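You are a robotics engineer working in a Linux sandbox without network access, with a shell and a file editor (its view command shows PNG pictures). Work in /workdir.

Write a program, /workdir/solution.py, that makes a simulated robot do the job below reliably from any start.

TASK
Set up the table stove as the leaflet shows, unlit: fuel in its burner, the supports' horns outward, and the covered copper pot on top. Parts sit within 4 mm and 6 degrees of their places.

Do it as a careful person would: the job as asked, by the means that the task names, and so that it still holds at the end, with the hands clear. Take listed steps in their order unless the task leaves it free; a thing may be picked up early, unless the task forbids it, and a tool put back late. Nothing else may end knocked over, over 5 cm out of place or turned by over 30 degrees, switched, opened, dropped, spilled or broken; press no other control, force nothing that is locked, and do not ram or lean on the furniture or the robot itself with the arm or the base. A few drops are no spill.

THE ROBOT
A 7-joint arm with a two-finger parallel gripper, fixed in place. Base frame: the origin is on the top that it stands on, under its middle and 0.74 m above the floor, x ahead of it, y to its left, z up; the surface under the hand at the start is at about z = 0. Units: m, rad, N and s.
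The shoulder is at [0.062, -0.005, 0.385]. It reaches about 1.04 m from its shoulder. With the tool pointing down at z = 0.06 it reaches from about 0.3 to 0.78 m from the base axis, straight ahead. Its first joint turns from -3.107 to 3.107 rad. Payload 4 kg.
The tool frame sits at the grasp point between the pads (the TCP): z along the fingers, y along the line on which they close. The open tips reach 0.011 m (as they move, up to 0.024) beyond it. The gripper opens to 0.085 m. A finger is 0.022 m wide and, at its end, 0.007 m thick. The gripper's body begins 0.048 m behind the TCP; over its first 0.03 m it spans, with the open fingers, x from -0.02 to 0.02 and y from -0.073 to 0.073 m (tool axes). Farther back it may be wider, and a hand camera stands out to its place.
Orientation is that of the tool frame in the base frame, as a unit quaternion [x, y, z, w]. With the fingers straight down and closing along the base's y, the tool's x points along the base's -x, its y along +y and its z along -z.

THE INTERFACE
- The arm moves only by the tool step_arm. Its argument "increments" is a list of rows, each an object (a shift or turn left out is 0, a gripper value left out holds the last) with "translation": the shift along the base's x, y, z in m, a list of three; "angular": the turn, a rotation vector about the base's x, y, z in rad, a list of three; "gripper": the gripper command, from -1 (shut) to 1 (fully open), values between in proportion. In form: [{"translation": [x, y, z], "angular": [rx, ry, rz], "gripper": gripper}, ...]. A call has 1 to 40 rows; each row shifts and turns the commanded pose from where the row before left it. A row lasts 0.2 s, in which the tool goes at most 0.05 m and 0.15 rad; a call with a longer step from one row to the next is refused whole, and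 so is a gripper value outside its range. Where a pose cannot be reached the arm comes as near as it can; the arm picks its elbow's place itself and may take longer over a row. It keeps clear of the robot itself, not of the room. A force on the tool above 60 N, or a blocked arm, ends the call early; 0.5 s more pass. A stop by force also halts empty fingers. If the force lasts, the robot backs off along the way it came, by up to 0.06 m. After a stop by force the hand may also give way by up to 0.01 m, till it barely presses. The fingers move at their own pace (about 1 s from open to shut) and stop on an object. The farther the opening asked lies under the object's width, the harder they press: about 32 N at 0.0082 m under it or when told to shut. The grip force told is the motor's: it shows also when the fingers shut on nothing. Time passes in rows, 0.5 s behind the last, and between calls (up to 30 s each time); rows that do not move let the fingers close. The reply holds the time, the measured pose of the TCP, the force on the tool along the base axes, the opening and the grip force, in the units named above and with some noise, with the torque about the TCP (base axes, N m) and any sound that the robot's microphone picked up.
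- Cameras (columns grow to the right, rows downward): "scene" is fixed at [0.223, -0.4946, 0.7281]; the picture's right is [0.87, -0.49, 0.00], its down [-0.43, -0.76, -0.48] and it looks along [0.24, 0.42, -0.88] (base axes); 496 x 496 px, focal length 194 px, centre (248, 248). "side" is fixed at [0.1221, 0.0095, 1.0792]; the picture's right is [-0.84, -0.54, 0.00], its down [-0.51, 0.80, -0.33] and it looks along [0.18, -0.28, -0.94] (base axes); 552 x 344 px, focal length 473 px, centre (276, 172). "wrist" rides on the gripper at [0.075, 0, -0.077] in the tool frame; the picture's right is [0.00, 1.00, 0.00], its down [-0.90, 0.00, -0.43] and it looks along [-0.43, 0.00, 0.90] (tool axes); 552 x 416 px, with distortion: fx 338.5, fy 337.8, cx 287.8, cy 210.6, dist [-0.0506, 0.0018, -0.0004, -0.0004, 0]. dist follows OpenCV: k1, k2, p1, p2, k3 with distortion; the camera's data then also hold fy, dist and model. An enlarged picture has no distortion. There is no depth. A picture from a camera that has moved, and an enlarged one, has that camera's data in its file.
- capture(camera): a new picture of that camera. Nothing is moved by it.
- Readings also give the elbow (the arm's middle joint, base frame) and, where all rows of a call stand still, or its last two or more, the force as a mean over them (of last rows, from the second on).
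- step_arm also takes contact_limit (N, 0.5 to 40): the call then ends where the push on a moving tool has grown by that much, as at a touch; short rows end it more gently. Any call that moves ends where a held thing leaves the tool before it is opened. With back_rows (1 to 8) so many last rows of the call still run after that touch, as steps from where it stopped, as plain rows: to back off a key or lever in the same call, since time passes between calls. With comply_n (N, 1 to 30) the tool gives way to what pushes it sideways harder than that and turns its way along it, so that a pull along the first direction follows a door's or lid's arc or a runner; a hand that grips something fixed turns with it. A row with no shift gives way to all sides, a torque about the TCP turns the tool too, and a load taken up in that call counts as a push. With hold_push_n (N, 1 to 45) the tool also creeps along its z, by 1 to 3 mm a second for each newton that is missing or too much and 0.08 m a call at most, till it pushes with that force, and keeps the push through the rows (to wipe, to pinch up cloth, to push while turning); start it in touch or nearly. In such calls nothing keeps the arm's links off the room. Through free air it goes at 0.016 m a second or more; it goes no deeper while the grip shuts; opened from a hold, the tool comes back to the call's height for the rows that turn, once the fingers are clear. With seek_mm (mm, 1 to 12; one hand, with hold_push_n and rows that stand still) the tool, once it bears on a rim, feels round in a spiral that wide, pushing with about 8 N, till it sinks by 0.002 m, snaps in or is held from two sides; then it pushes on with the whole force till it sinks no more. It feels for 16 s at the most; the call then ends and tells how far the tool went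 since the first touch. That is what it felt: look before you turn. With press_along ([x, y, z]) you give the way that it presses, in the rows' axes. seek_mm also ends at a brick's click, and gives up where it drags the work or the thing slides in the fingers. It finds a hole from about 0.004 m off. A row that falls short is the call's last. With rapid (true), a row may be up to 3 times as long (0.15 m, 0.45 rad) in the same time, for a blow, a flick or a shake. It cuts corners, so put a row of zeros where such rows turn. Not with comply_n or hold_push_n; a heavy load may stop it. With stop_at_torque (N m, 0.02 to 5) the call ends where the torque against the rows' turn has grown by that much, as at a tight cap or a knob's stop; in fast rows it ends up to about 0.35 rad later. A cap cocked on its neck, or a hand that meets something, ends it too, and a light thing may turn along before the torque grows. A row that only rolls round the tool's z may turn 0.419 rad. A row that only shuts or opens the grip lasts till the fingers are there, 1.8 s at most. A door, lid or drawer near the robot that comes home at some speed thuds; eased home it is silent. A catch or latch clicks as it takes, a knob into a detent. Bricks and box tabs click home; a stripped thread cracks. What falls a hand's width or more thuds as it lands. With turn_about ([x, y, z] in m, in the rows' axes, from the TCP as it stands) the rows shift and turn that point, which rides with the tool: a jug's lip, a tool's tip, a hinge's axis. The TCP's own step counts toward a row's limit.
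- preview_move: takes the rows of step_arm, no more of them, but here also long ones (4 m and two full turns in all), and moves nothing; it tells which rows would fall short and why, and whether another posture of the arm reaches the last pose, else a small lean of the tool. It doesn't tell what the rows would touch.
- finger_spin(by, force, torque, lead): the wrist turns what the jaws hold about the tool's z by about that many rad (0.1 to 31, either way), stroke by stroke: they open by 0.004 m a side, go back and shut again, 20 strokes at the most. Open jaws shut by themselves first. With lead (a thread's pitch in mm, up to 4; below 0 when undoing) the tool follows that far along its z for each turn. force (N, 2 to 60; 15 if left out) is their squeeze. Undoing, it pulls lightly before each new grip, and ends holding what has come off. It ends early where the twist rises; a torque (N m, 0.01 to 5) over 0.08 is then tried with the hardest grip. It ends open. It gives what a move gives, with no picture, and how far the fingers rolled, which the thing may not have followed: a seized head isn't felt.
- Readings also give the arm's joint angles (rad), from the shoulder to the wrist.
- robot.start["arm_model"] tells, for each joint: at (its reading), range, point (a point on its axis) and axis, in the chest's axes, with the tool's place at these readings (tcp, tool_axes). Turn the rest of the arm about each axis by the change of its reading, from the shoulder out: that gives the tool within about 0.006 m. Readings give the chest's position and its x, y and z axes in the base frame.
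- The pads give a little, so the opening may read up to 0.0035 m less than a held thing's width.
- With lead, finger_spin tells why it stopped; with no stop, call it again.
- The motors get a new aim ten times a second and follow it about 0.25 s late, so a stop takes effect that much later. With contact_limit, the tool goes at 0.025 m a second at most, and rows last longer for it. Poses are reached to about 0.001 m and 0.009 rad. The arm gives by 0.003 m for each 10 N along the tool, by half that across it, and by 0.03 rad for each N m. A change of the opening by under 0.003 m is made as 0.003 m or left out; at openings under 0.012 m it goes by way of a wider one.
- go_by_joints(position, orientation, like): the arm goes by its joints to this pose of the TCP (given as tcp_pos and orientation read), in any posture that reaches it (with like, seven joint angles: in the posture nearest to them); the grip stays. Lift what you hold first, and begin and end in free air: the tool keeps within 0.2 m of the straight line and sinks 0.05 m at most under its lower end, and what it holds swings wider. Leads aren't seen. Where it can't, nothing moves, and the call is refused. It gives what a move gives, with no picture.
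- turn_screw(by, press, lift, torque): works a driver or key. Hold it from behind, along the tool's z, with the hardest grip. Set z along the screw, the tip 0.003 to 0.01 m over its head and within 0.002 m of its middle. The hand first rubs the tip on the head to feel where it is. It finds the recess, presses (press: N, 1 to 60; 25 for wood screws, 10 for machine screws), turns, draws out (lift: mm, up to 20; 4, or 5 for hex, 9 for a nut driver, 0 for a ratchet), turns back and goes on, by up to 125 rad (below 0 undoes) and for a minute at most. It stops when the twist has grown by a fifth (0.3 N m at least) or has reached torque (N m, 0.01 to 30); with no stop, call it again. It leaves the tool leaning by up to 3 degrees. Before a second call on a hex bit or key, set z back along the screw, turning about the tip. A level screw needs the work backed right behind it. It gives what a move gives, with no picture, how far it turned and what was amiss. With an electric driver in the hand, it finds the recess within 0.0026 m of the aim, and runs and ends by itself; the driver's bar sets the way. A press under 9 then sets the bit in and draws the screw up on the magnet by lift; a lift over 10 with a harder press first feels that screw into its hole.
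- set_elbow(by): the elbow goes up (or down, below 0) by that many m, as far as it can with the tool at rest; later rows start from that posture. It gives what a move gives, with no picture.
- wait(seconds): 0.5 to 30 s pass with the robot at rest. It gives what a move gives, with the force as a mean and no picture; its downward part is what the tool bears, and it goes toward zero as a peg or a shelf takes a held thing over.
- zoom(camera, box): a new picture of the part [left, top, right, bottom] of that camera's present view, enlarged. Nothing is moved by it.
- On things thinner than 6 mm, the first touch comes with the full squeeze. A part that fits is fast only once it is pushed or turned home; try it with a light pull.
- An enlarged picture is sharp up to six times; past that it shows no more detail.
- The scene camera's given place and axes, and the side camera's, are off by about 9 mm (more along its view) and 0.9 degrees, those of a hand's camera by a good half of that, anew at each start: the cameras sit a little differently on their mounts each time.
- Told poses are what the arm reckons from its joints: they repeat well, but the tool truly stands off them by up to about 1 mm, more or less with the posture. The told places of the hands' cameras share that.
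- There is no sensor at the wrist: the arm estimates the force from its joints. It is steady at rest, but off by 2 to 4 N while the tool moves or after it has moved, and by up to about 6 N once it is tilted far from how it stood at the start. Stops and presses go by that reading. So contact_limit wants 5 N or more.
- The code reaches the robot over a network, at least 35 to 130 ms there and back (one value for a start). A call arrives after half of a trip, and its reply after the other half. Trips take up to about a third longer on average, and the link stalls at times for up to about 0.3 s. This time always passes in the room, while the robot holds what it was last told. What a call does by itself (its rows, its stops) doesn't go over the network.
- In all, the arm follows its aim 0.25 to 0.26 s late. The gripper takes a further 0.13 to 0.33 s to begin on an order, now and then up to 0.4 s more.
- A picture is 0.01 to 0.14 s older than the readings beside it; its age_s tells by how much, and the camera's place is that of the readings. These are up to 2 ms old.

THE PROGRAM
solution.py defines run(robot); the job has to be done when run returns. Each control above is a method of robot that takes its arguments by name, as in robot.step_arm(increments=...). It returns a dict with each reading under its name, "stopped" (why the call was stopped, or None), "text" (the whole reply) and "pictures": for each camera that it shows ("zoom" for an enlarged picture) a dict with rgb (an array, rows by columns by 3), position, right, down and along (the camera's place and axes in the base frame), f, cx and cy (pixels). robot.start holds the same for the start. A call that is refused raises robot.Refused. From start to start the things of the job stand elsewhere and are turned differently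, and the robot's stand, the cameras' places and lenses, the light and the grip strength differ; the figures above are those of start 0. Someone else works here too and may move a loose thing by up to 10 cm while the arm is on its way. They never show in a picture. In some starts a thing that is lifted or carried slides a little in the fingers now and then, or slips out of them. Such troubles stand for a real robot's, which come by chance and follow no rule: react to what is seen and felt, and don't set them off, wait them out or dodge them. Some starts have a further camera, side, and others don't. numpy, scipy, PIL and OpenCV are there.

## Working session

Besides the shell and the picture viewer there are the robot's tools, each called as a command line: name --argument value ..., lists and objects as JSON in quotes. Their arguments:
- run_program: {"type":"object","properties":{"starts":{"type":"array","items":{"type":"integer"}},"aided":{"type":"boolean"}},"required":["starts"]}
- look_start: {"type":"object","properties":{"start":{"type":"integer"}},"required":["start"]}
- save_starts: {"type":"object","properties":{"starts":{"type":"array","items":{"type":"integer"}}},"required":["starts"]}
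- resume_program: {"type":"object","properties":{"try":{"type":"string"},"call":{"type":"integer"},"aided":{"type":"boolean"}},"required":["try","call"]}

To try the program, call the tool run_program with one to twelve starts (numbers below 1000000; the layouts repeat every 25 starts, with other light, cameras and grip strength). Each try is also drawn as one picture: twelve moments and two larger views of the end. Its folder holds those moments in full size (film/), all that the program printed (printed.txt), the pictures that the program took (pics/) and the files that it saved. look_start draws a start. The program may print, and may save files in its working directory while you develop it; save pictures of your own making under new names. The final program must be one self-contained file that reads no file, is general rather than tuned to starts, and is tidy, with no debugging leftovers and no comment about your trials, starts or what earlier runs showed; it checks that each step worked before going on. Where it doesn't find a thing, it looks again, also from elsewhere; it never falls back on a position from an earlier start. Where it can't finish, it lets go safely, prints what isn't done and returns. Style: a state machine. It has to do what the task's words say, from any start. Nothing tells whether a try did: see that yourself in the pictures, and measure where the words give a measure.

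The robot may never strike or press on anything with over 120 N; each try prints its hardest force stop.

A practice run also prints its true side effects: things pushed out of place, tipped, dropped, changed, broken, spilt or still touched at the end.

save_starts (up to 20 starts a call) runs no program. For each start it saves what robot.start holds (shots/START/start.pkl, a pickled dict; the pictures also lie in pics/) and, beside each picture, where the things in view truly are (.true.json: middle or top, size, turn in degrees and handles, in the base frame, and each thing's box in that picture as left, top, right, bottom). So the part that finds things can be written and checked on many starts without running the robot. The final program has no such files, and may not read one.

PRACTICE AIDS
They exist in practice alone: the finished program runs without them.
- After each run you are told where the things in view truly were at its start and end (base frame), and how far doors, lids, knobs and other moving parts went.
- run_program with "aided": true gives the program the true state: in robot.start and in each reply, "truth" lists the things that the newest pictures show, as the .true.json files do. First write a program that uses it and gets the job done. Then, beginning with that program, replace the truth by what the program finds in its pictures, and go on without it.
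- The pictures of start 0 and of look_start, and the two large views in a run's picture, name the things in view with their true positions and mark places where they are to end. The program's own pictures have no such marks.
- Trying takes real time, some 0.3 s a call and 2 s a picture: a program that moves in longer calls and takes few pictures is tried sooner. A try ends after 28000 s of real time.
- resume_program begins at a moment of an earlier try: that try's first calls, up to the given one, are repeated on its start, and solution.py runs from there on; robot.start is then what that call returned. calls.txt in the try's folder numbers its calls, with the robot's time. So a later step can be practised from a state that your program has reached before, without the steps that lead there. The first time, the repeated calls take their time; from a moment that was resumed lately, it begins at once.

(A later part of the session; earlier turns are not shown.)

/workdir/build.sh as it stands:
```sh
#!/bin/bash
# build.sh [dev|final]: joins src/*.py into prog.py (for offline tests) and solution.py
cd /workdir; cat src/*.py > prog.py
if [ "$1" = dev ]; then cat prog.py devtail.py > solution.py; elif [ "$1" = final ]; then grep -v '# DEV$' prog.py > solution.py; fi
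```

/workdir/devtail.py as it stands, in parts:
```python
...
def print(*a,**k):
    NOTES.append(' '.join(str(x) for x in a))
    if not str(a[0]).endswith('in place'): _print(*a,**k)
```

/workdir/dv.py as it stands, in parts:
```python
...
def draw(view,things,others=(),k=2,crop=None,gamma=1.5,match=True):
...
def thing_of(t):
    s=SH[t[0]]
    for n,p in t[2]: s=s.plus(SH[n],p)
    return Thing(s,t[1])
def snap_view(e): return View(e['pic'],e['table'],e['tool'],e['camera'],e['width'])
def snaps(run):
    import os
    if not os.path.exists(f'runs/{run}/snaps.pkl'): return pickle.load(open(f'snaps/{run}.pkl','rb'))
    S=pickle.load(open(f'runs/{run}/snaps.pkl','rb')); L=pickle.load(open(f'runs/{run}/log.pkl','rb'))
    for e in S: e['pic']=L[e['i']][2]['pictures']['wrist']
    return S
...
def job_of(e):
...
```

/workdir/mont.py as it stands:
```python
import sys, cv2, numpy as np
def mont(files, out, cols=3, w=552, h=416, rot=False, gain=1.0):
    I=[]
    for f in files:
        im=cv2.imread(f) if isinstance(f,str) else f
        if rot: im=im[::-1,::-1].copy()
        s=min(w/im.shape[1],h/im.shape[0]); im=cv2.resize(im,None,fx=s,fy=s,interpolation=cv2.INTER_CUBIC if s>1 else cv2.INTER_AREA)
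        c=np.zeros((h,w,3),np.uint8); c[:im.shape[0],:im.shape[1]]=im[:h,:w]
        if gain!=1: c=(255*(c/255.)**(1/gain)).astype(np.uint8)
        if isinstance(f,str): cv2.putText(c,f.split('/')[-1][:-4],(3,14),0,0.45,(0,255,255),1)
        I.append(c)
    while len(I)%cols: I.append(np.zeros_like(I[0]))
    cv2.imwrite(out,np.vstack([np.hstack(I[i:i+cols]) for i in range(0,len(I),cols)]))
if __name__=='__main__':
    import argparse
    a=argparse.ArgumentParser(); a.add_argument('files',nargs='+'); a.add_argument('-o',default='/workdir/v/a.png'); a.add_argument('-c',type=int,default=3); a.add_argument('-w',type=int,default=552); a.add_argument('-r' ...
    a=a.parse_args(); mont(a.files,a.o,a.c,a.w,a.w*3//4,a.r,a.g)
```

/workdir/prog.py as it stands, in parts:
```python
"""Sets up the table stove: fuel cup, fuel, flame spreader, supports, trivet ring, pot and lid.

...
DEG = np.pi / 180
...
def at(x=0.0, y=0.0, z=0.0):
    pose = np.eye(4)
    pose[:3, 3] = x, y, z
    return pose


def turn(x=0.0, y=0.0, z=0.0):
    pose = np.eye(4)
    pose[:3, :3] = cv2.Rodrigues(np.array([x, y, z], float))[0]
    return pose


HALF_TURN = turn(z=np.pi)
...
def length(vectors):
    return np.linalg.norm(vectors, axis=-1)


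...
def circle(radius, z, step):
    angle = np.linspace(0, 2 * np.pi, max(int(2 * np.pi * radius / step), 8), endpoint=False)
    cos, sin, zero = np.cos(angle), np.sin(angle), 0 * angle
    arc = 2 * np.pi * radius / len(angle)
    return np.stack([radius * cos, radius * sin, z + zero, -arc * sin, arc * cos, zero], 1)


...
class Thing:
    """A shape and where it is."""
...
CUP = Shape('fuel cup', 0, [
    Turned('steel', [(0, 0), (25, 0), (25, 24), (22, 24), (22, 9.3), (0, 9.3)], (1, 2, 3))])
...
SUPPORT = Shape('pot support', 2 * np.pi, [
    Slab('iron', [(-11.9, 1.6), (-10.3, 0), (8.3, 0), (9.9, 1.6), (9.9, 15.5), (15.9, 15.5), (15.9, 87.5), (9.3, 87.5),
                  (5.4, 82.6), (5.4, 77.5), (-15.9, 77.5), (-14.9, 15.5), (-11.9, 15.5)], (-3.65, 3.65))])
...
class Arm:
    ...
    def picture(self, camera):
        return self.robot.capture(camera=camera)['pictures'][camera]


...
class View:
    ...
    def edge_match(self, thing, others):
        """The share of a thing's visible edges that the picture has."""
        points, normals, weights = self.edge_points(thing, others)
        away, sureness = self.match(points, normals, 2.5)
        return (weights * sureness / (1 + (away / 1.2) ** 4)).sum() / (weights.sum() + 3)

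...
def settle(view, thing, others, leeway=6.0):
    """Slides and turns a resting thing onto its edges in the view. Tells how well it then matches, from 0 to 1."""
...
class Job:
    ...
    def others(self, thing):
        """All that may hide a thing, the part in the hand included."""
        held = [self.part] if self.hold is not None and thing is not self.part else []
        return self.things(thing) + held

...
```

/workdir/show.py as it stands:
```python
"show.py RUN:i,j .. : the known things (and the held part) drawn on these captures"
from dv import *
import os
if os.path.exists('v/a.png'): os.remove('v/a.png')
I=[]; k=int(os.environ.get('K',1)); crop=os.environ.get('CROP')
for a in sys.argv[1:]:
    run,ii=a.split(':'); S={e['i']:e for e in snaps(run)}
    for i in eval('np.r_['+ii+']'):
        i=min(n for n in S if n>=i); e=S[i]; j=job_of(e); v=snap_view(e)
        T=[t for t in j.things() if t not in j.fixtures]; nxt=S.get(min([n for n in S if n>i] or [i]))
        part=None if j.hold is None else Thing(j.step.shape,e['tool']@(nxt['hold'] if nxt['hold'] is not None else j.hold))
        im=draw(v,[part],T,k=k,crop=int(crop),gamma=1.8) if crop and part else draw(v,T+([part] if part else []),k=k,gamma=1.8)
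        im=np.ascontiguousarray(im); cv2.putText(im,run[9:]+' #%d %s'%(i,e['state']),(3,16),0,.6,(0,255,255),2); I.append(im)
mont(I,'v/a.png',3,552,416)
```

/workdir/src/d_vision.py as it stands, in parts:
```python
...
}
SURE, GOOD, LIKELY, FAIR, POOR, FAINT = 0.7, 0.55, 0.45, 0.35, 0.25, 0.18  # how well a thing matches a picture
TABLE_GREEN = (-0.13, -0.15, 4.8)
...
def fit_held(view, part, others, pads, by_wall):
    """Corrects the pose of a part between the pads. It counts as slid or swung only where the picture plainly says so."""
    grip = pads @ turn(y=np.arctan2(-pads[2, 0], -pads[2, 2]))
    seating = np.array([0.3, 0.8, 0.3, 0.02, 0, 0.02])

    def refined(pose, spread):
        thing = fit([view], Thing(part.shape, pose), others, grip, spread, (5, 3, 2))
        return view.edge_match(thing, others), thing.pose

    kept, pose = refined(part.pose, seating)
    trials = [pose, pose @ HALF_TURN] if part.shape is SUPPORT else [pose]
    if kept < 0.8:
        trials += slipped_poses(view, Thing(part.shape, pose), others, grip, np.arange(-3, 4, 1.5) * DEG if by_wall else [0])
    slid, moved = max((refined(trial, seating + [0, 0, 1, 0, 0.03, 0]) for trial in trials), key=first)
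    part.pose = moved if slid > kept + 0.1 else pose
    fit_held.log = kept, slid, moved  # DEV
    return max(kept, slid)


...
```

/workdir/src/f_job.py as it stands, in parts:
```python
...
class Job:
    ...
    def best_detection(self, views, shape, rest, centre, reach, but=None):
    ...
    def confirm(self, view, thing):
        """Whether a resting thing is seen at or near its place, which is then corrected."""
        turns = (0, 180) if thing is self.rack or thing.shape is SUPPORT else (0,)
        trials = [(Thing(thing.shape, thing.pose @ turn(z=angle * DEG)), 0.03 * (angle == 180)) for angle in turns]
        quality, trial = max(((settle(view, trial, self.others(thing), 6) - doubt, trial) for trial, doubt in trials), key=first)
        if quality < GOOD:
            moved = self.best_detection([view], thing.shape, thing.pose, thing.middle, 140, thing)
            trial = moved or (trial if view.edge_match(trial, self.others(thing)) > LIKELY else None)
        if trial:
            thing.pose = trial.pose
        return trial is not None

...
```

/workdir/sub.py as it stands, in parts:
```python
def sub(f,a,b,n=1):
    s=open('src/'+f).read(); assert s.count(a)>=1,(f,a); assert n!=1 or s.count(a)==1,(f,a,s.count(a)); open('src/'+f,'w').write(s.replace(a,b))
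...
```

View /workdir/v/a.png

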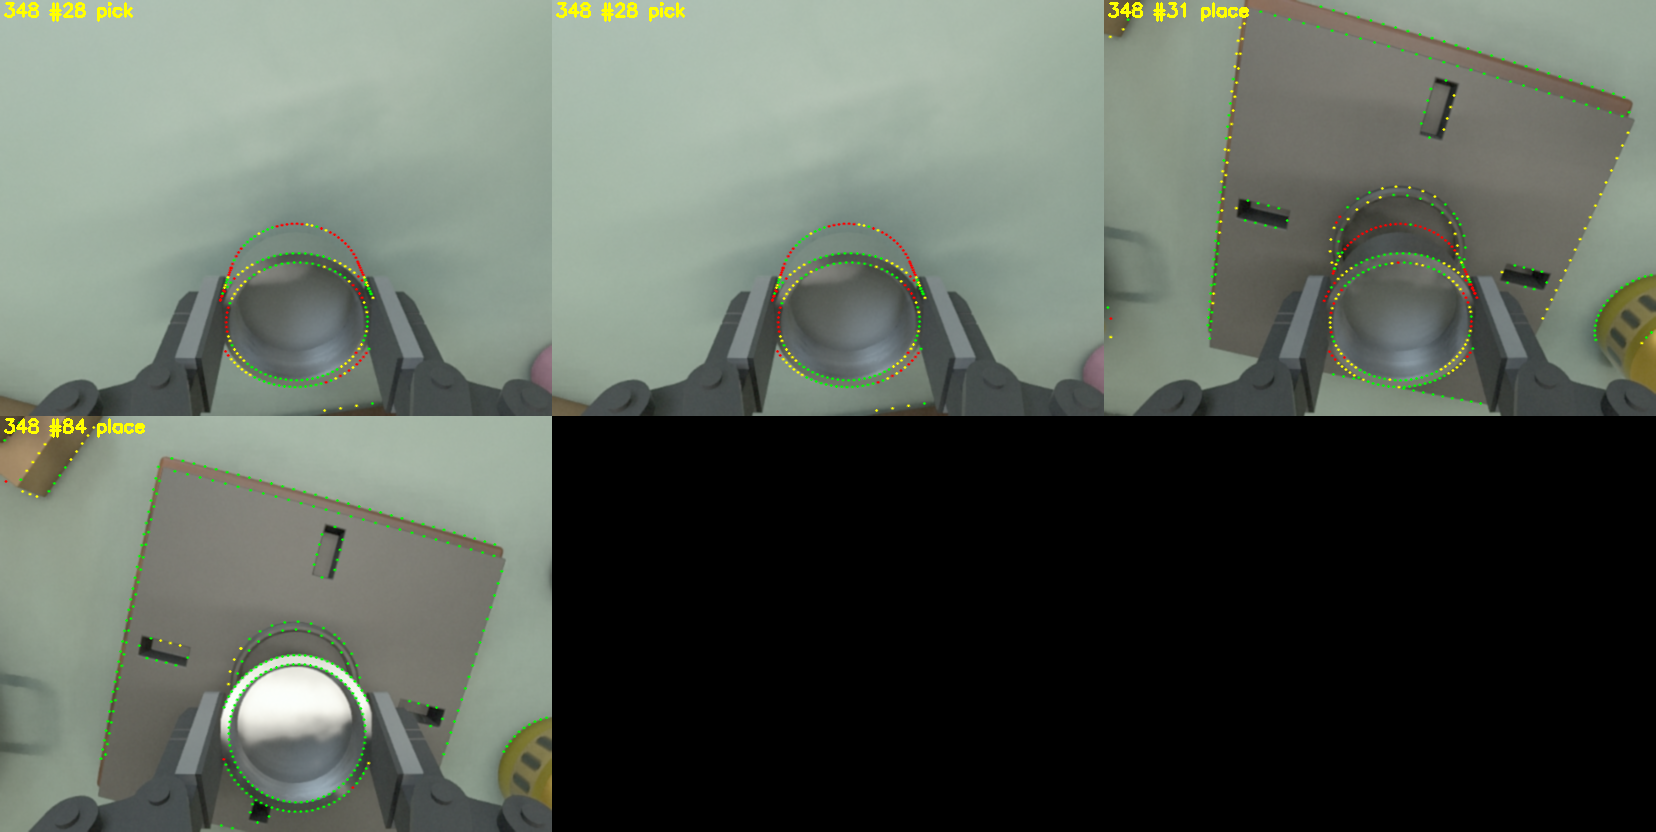

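```bash
cd /workdir && python - <<'E'
from dv import *
S=snaps('021_start348')
print([(e['i'],e['state']) for e in S if e['i']<100])
E
rm -f v/a.png; K=3 CROP=0 python show.py 021_start348:21,24,28; cat dv.py | head -60
```

```text
[(2, 'survey'), (6, 'survey'), (8, 'survey'), (10, 'survey'), (12, 'measure'), (14, 'measure'), (16, 'measure'), (18, 'measure'), (22, 'pick'), (25, 'pick'), (28, 'pick'), (31, 'place'), (33, 'place'), (40, 'place'), (43, 'place'), (45, 'place'), (53, 'place'), (55, 'place'), (62, 'place'), (65, 'place'), (67, 'place'), (74, 'place'), (76, 'place'), (84, 'place'), (87, 'place'), (89, 'place'), (96, 'check')]
import pickle, time, sys
from prog import *
from mont import mont
np.set_printoptions(precision=2,suppress=True,linewidth=200)
FULL=rack_with(RACK_SLOTS)
SH={s.name:s for s in (BASE,CUP,BLOCK,SPREADER,SUPPORT,RING,POT,LID,RACK,LEAFLET)}
def tool_of(r):
    T=at(*np.multiply(r['tcp_pos'],1000)); T[:3,:3]=Rotation.from_quat(r['orientation']).as_matrix(); return T
def view_of(e,table=TABLE_GREEN,mount=np.eye(4)): return View(e['pic'],table,mount,tool_of(e['r']),1000*e['r']['width'])
def true_things(truths):
    out={}
    for tr in truths:
        for t in tr or []:
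            if t['name'] in SH:
                c=np.multiply(t['centre'],1000); s=SH[t['name']]
                z=t['foot_top_z'][0]*1000
                if s is SUPPORT and abs(z-6.5)<1: z=6.5
                out[(t['name'],round(c[0]/8),round(c[1]/8))]=Thing(s,at(c[0],c[1],z)@turn(z=t['yaw']*DEG+(np.pi/2 if s in (LEAFLET,RACK) else 0)))
    return list(out.values())
def draw(view,things,others=(),k=2,crop=None,gamma=1.5,match=True):
    im=(255*(np.clip(view.rgb[...,::-1],0,255)/255)**(1/gamma)).astype(np.uint8)
    im=cv2.resize(im,None,fx=k,fy=k,interpolation=cv2.INTER_CUBIC)
    E=[view.edge_points(t,[o for o in list(things)+list(others) if o is not t]) for t in things]; P=np.vstack([e[0] for e in E]); N=np.vstack([e[1] for e in E]); a,c=view.match(P,N,2.5); c=c*4; U=view.pixels(P)
    for u,n,a_,c_ in zip(U,N,a,c):
        col=(0,255,0) if c_>2 and abs(a_)<1 else (0,255,255) if c_>2 else (0,0,255)
        cv2.circle(im,tuple(np.round(((u+0.5)*k-0.5)*16).astype(int)),12,col,-1,cv2.LINE_AA,4)
    if crop is not None and len(U):
        m=((U.min(0)+U.max(0))/2*k).astype(int); h=int(max((U.max(0)-U.min(0)).max()/2*k+crop,20))
        im=im[max(m[1]-h,0):m[1]+h,max(m[0]-h,0):m[0]+h]
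    return im
def dataset():
    "start -> (views, true things), with calibrated mounts"
    cal=pickle.load(open('cal.pkl','rb')); D={}
    for s in cal:
        f=f'runs/010_start{s}/log.pkl' if s>2 else 'runs/008_start2/log.pkl'
        L=pickle.load(open(f,'rb')); L=[e for e in L if e['tag'] in('base','survey','cup','block','spreader','ring','lid','pot')]
        V=[]; table=view_of(L[0]).table
        for e in L:
            v=view_of(e,table); v.pose=v.told@cal[s][0]; v.tag=e['tag']; v.mount=cal[s][0]; v.truth=true_things([e['truth']]); V.append(v)
        T=true_things([e['truth'] for e in L])
        for t in T:
            if t.shape is BASE: t.pose=cal[s][1]
        D[s]=V,T
    return D
SH.update({s.name:s for s in (STAND,POST,WALLS)}); SH['wall']=WALLS
def thing_of(t):
    s=SH[t[0]]
    for n,p in t[2]: s=s.plus(SH[n],p)
    return Thing(s,t[1])
def snap_view(e): return View(e['pic'],e['table'],e['tool'],e['camera'],e['width'])
def snaps(run):
    import os
    if not os.path.exists(f'runs/{run}/snaps.pkl'): return pickle.load(open(f'snaps/{run}.pkl','rb'))
    S=pickle.load(open(f'runs/{run}/snaps.pkl','rb')); L=pickle.load(open(f'runs/{run}/log.pkl','rb'))
    for e in S: e['pic']=L[e['i']][2]['pictures']['wrist']
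    return S
def six(T): return np.r_[T[:3,3],rotation_of(T)/DEG].round(1)

class FakeArm: pass
def job_of(e):
```

```bash
cd /workdir && cat > t_348.py <<'E'
from dv import *
import os
S={e['i']:e for e in snaps('021_start348')}
I=[]
for i in (22,25,28,31):
    e=S[i]; j=job_of(e); v=snap_view(e)
    nxt=S[min(n for n in S if n>i)]
    if e['hold'] is None:
        t=[thing_of(x) for x in nxt['things'] if x[0]=='fuel cup'] or [thing_of(x) for x in e['things'] if x[0]=='fuel cup']; t=t[0]
    else: t=Thing(CUP,e['tool']@e['hold'])
    print(i,t.middle,v.edge_match(t,[]),v.grain)
    im=draw(v,[t],[],k=3,crop=40,gamma=1.0); I.append(cv2.resize(im,(500,500)))
os.remove('v/a.png') if os.path.exists('v/a.png') else 0
mont(I,'v/a.png',4,500,500)
E
python t_348.py; grep -i "cup" runs/021_start348/printed.txt | head -3; ls runs/021_start348 shots/23 
```

```text
22 [448.6   53.41  12.  ] 0.5824170575469277 1.1
25 [448.6   53.41  12.  ] 0.35460592002637104 1.1
28 [448.34  54.38  46.91] 0.34711614382207273 1.1
31 [478.18 243.37  80.58] 0.44685378044460816 1.1
place: the fuel cup stops 9 mm short
place: the fuel cup has shifted in the fingers
place: the fuel cup stops 8 mm short
runs/021_start348:
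calls.txt
film
film.png
log.pkl
notes.txt
pics
printed.txt
snaps.pkl
solution.py

shots/23:
pics
start.pkl
```

View /workdir/v/a.png

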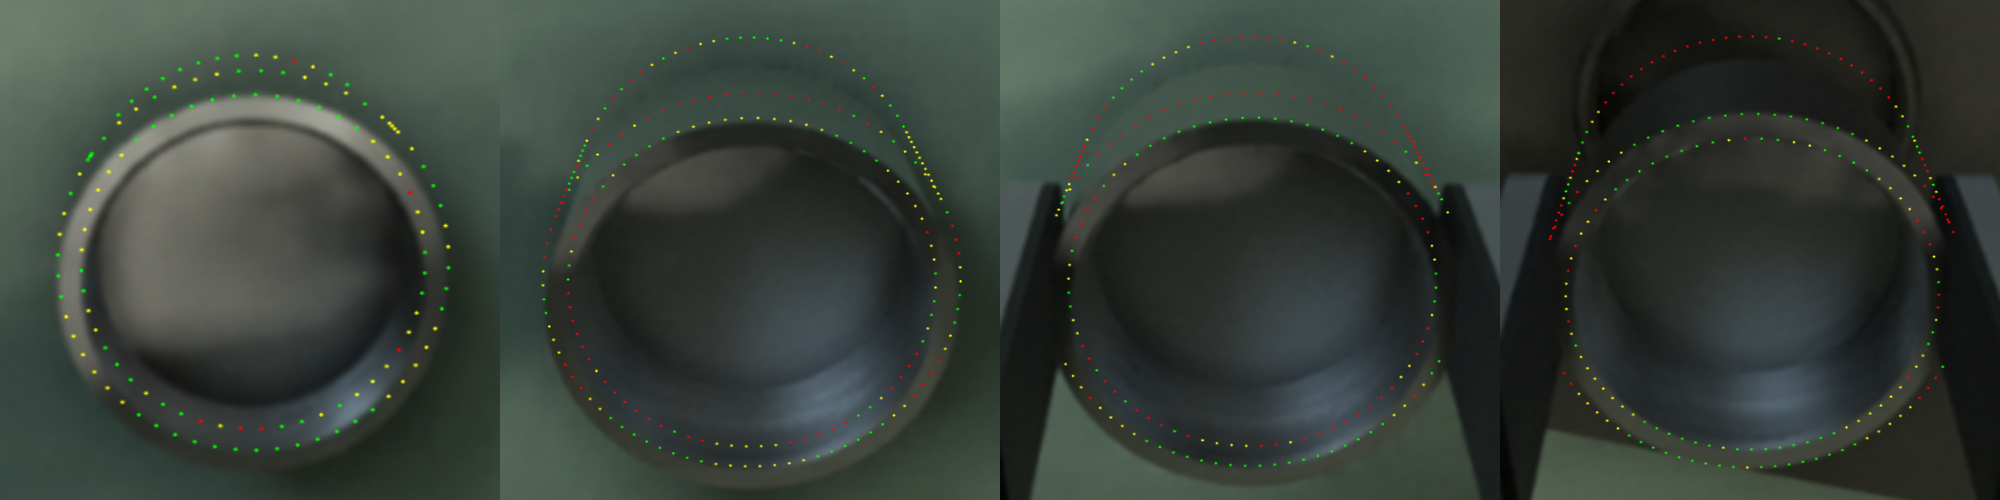

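```bash
cd /workdir && sed -n 60,90p dv.py; cat > t_multi.py <<'E'
from dv import *
import glob,os,collections
from multiprocessing import Pool
def one(run):
    out=[]
    try: S=snaps(run)
    except Exception as e: return out
    for a,b in zip(S,S[1:]):
        if a['state']!='pick' or a['hold'] is not None or b['state']!='pick': continue
        j=job_of(b); src=j.source
        if src is None: continue
        v=snap_view(a); others=j.others(src)
        t=Thing(src.shape,src.pose); q0=settle(v,t,others,3)
        best=(q0,0)
        if q0<0.85:
          for s in circle(3,0,np.pi/3)[:,:3]:
            u=Thing(src.shape,at(*s)@t.pose); q=settle(v,u,others,2)
            if q>best[0]: best=(q,length(u.middle-t.middle))
        out.append((run,a['i'],src.shape.name,q0,*best))
    return out
if __name__=='__main__':
    runs=[os.path.basename(r) for r in sorted(glob.glob('runs/019*')+glob.glob('runs/02[01]*'))]
    R=sum(Pool(2).map(one,runs),[])
    by=collections.defaultdict(list)
    for r in R:
        by[r[2]].append(r[3])
        if r[4]>r[3]+0.04 and r[5]>0.8: print(r[0],r[1],r[2],'%.2f -> %.2f by %.1f'%r[3:])
    for k,q in by.items(): print(k,len(q),np.percentile(q,[0,5,25,50]))
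E
time python t_multi.py
```

```text
def job_of(e):
    j=Job.__new__(Job); T=[thing_of(t) for t in e['things']]
    j.fixtures=[t for t in T if t.shape.name in('robot stand','post','walls','leaflet')]; j.leaflet=next(t for t in T if t.shape is LEAFLET); j.barred=[]; j.laid=[]; j.stand=j.fixtures[0]
    j.stove=next(t for t in T if t.shape.name=='stove base'); j.rack=next((t for t in T if t.shape.name=='support holder'),None)
    j.loose={t.shape:t for t in T if t not in j.fixtures+[j.stove,j.rack]}
    placed=next(t for t in e['things'] if t[0]=='stove base')[2]
    j.steps=list(STEPS[len(placed):]); j.full_slots=[s for s in RACK_SLOTS if any(np.allclose(s,f) for f in e['full'])]
    j.taken_seats=[s for s in STOVE_SLOTS if any(n=='pot support' and length((p-s)[:3,3])<10 for n,p in placed)]
    j.hold=e['hold']; j.part=None if j.hold is None else Thing(j.step.shape,e['tool']@j.hold)
    j.arm=FakeArm(); j.arm.pose,j.arm.joints,j.arm.width=e['tool'],e['joints'],e['width']
    j.camera,j.table,j.last_seen,j.setbacks,j.misses,j.centre=e['camera'],e['table'],e['last'],0,0,np.eye(4)
    j.bare_spots=e.get('bare',[])
    if e.get('sw')==BY_FACES.width: j.steps[0]=BY_FACES
    return j
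021_start348 22 fuel cup 0.58 -> 0.91 by 3.2
fuel cup 39 [0.01 0.57 0.79 0.85]
fuel block 36 [0.   0.77 0.84 0.9 ]
flame spreader 40 [0.77 0.85 0.89 0.9 ]
support holder 123 [0.81 0.86 0.89 0.91]
pot support 49 [0.45 0.62 0.8  0.83]
trivet ring 38 [0.66 0.72 0.86 0.88]
copper pot 38 [0.62 0.71 0.8  0.89]
wooden pot lid 33 [0.73 0.77 0.83 0.85]
real	2m32.210s
user	4m42.325s
sys	0m13.965s
```

```bash
cd /workdir && python - <<'E'
from sub import *
sub('src/f_job.py','''        turns = (0, 180) if thing is self.rack or thing.shape is SUPPORT else (0,)
        trials = [(Thing(thing.shape, thing.pose @ turn(z=angle * DEG)), 0.03 * (angle == 180)) for angle in turns]
        quality, trial = max(((settle(view, trial, self.others(thing), 6) - doubt, trial) for trial, doubt in trials), key=first)
        if quality < GOOD:
            moved = self.best_detection([view], thing.shape, thing.pose, thing.middle, 140, thing)
            trial = moved or (trial if view.edge_match(trial, self.others(thing)) > LIKELY else None)
''','''        others = self.others(thing)

        def settled(pose, leeway, doubt):
            trial = Thing(thing.shape, pose)
            return settle(view, trial, others, leeway) - doubt, trial

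        found = [settled(thing.pose, 6, 0)]
        if thing is self.rack or thing.shape is SUPPORT:
            found.append(settled(thing.pose @ HALF_TURN, 6, 0.03))
        quality, trial = max(found, key=first)
        if quality < CLEAR:  # it may have caught on the wrong edge of a rim
            found += [settled(at(*shift) @ trial.pose, 2, 0.04) for shift in circle(3, 0, 60 * DEG)[:, :3]]
            quality, trial = max(found, key=first)
        if quality < GOOD:
            moved = self.best_detection([view], thing.shape, thing.pose, thing.middle, 140, thing)
            trial = moved or (trial if view.edge_match(trial, others) > LIKELY else None)
''')
sub('src/d_vision.py',"SURE, GOOD, LIKELY, FAIR, POOR, FAINT = 0.7, 0.55, 0.45, 0.35, 0.25, 0.18  # how well a thing matches a picture","# How well a thing matches a picture.\nCLEAR, SURE, GOOD, LIKELY, FAIR, POOR, FAINT = 0.8, 0.7, 0.55, 0.45, 0.35, 0.25, 0.18")
sub('src/d_vision.py',"    if kept < 0.8:","    if kept < CLEAR:")
E
grep -n "HALF_TURN =" src/*.py; for s in 341 347; do grep -n -B4 -A6 "get round" runs/021_start$s/notes.txt; done
```

```text
src/a_geometry.py:35:HALF_TURN = turn(z=np.pi)
72-#185 at [0.1, 0.1, 0.0, -0.3, -0.0, 0.0]
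73-#188 check [0.1, 0.1, 0.0, 0.0, 0.0, 0.2] [0.89 0.62]
74-pot support: in place
75-#194 touch [-1.6, 1.6, 5.6]
76:pick: the fingers do not get round the trivet ring
77-#210 hold [-0.0, -0.9, -0.2, -0.5, -0.0, -0.4] q 0.91 w 17.7 kept 0.86 slid 0.91
78-#210 picked trivet ring 0.92 [-0.5, -0.5, 0.1, 0.0, 0.0, 0.0]
79-#214 hold [-0.0, -0.0, -0.1, 0.1, 0.0, -0.1] q 0.87 w 17.7 kept 0.84 slid 0.87
80-   stove [-0.5, -0.3, 0.6, 0.1, 0.1, 0.1] q 0.86
81-#216 hold [-0.0, 0.0, -0.1, 0.1, -0.0, -0.0] q 0.91 w 17.7 kept 0.88 slid 0.91
82-   stove [-0.4, -0.0, 0.5, 0.1, 0.2, 0.2] q 0.87
83-#219 at [-0.2, 0.9, 0.2, 0.0, 0.2, 0.1]
84-#222 check [-0.1, -0.1, 0.0, -0.1, -0.1, 0.4] [0.81 0.61]
85-pot support: in place
86-#229 touch [-0.7, 0.3, 0.6]
87:pick: the fingers do not get round the trivet ring
88-#245 hold [-0.1, -0.9, -0.1, -0.6, -0.0, 1.2] q 0.90 w 17.7 kept 0.90 slid 0.90
89-#245 picked trivet ring 0.89 [-0.3, -0.2, -0.1, -0.0, 0.0, 0.0]
90-#246 go_by_joints stopped: the held thing left the tool; the commanded pose is now the measured one 0.0
91-place: the trivet ring has slipped
92-#254 found ['0.83 438 67 7 up 0.00 0.00 1.00']
93-#264 hold [-0.0, -0.9, -0.2, -0.4, 0.0, -0.1] q 0.91 w 17.7 kept 0.90 slid 0.91Traceback (most recent call last):
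  File "<stdin>", line 2, in <module>
  File "/workdir/sub.py", line 2, in sub
    s=open('src/'+f).read(); assert s.count(a)>=1,(f,a); assert n!=1 or s.count(a)==1,(f,a,s.count(a)); open('src/'+f,'w').write(s.replace(a,b))
      ~~~~^^^^^^^^^^
FileNotFoundError: [Errno 2] No such file or directory: 'src/src/f_job.py'
```

```bash
cd /workdir && python - <<'E'
from sub import *
sub('f_job.py','''        turns = (0, 180) if thing is self.rack or thing.shape is SUPPORT else (0,)
        trials = [(Thing(thing.shape, thing.pose @ turn(z=angle * DEG)), 0.03 * (angle == 180)) for angle in turns]
        quality, trial = max(((settle(view, trial, self.others(thing), 6) - doubt, trial) for trial, doubt in trials), key=first)
        if quality < GOOD:
            moved = self.best_detection([view], thing.shape, thing.pose, thing.middle, 140, thing)
            trial = moved or (trial if view.edge_match(trial, self.others(thing)) > LIKELY else None)
''','''        others = self.others(thing)

        def settled(pose, leeway, doubt):
            trial = Thing(thing.shape, pose)
            return settle(view, trial, others, leeway) - doubt, trial

        found = [settled(thing.pose, 6, 0)]
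        if thing is self.rack or thing.shape is SUPPORT:
            found.append(settled(thing.pose @ HALF_TURN, 6, 0.03))
        quality, trial = max(found, key=first)
        if quality < CLEAR:  # it may have caught on the wrong edge of a rim
            found += [settled(at(*shift) @ trial.pose, 2, 0.04) for shift in circle(3, 0, 60 * DEG)[:, :3]]
            quality, trial = max(found, key=first)
        if quality < GOOD:
            moved = self.best_detection([view], thing.shape, thing.pose, thing.middle, 140, thing)
            trial = moved or (trial if view.edge_match(trial, others) > LIKELY else None)
''')
sub('d_vision.py',"SURE, GOOD, LIKELY, FAIR, POOR, FAINT = 0.7, 0.55, 0.45, 0.35, 0.25, 0.18  # how well a thing matches a picture","# How well a thing matches a picture.\nCLEAR, SURE, GOOD, LIKELY, FAIR, POOR, FAINT = 0.8, 0.7, 0.55, 0.45, 0.35, 0.25, 0.18")
sub('d_vision.py',"    if kept < 0.8:","    if kept < CLEAR:")
E
./build.sh; cat > t_ring.py <<'E'
from dv import *
for run,k in (('021_start341',194),('021_start347',229)):
    L=pickle.load(open(f'runs/{run}/log.pkl','rb'))
    for i in range(k-3,k+5):
        n,kw,r=L[i]; print(i,n,np.round(np.multiply(r['tcp_pos'],1000),1),r['force'],r['width'],r.get('stopped') and r['stopped'][:40], len(kw.get('increments',[])))
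E
python t_ring.py; rm -f v/a.png; python show.py 021_start341:192,196,203 021_start347:227,231,238
```

```text
191 go_by_joints [258.9 172.2  92.8] [0.7, 1.3, 3.2] 0.0384 None 0Traceback (most recent call last):
  File "/workdir/t_ring.py", line 5, in <module>
    n,kw,r=L[i]; print(i,n,np.round(np.multiply(r['tcp_pos'],1000),1),r['force'],r['width'],r.get('stopped') and r['stopped'][:40], len(kw.get('increments',[])))
                                                ~^^^^^^^^^^^
KeyError: 'tcp_pos'
```

View /workdir/v/a.png

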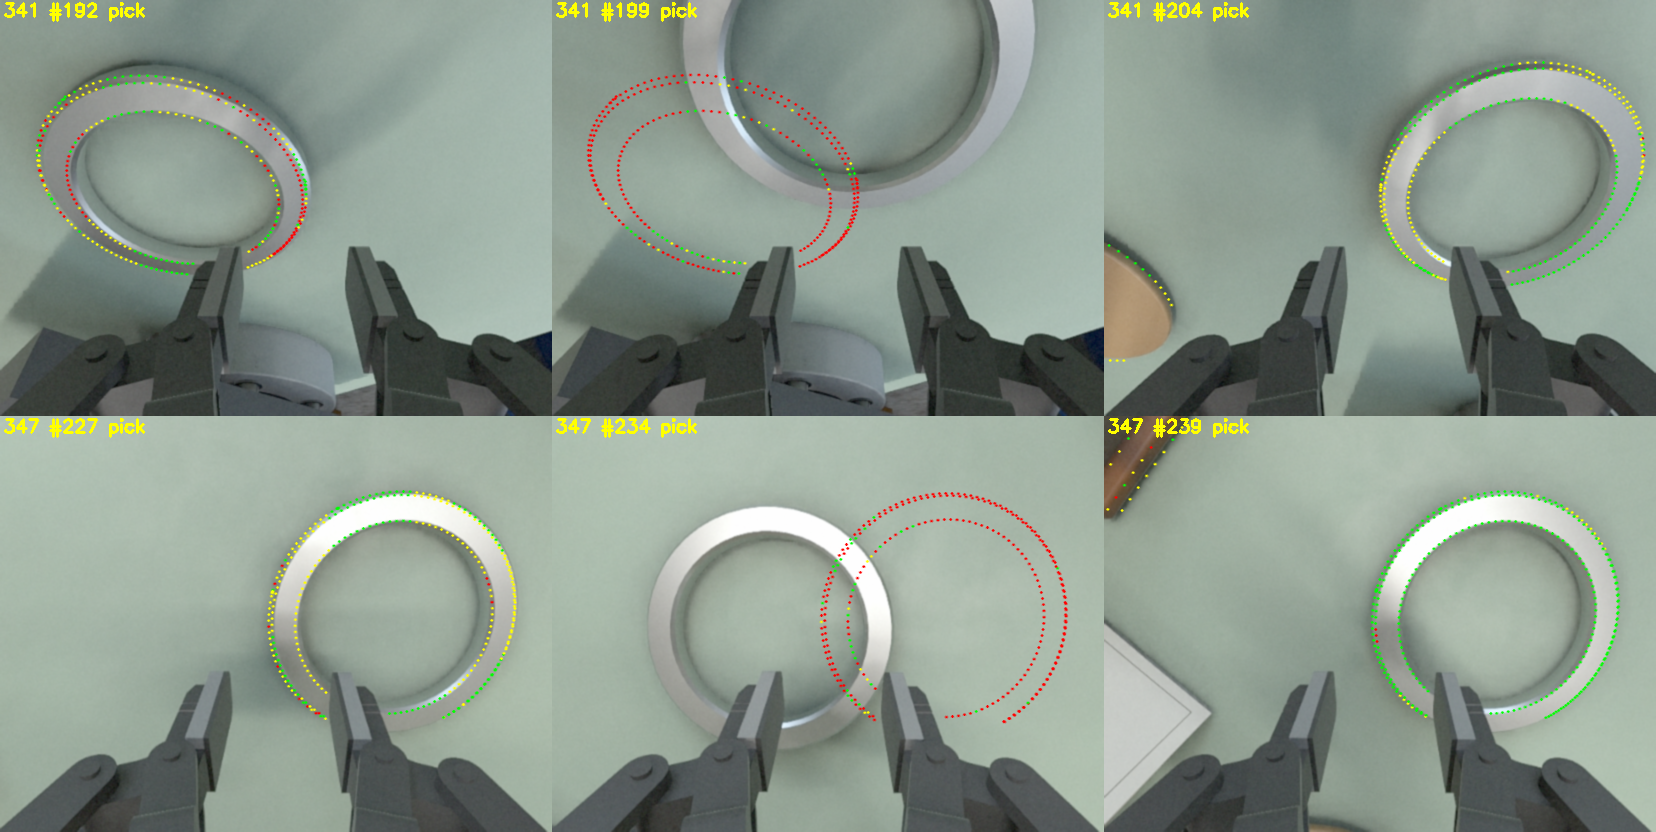

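```bash
cd /workdir && ./build.sh dev && python -c "import solution"
```

```text
(no output)
```

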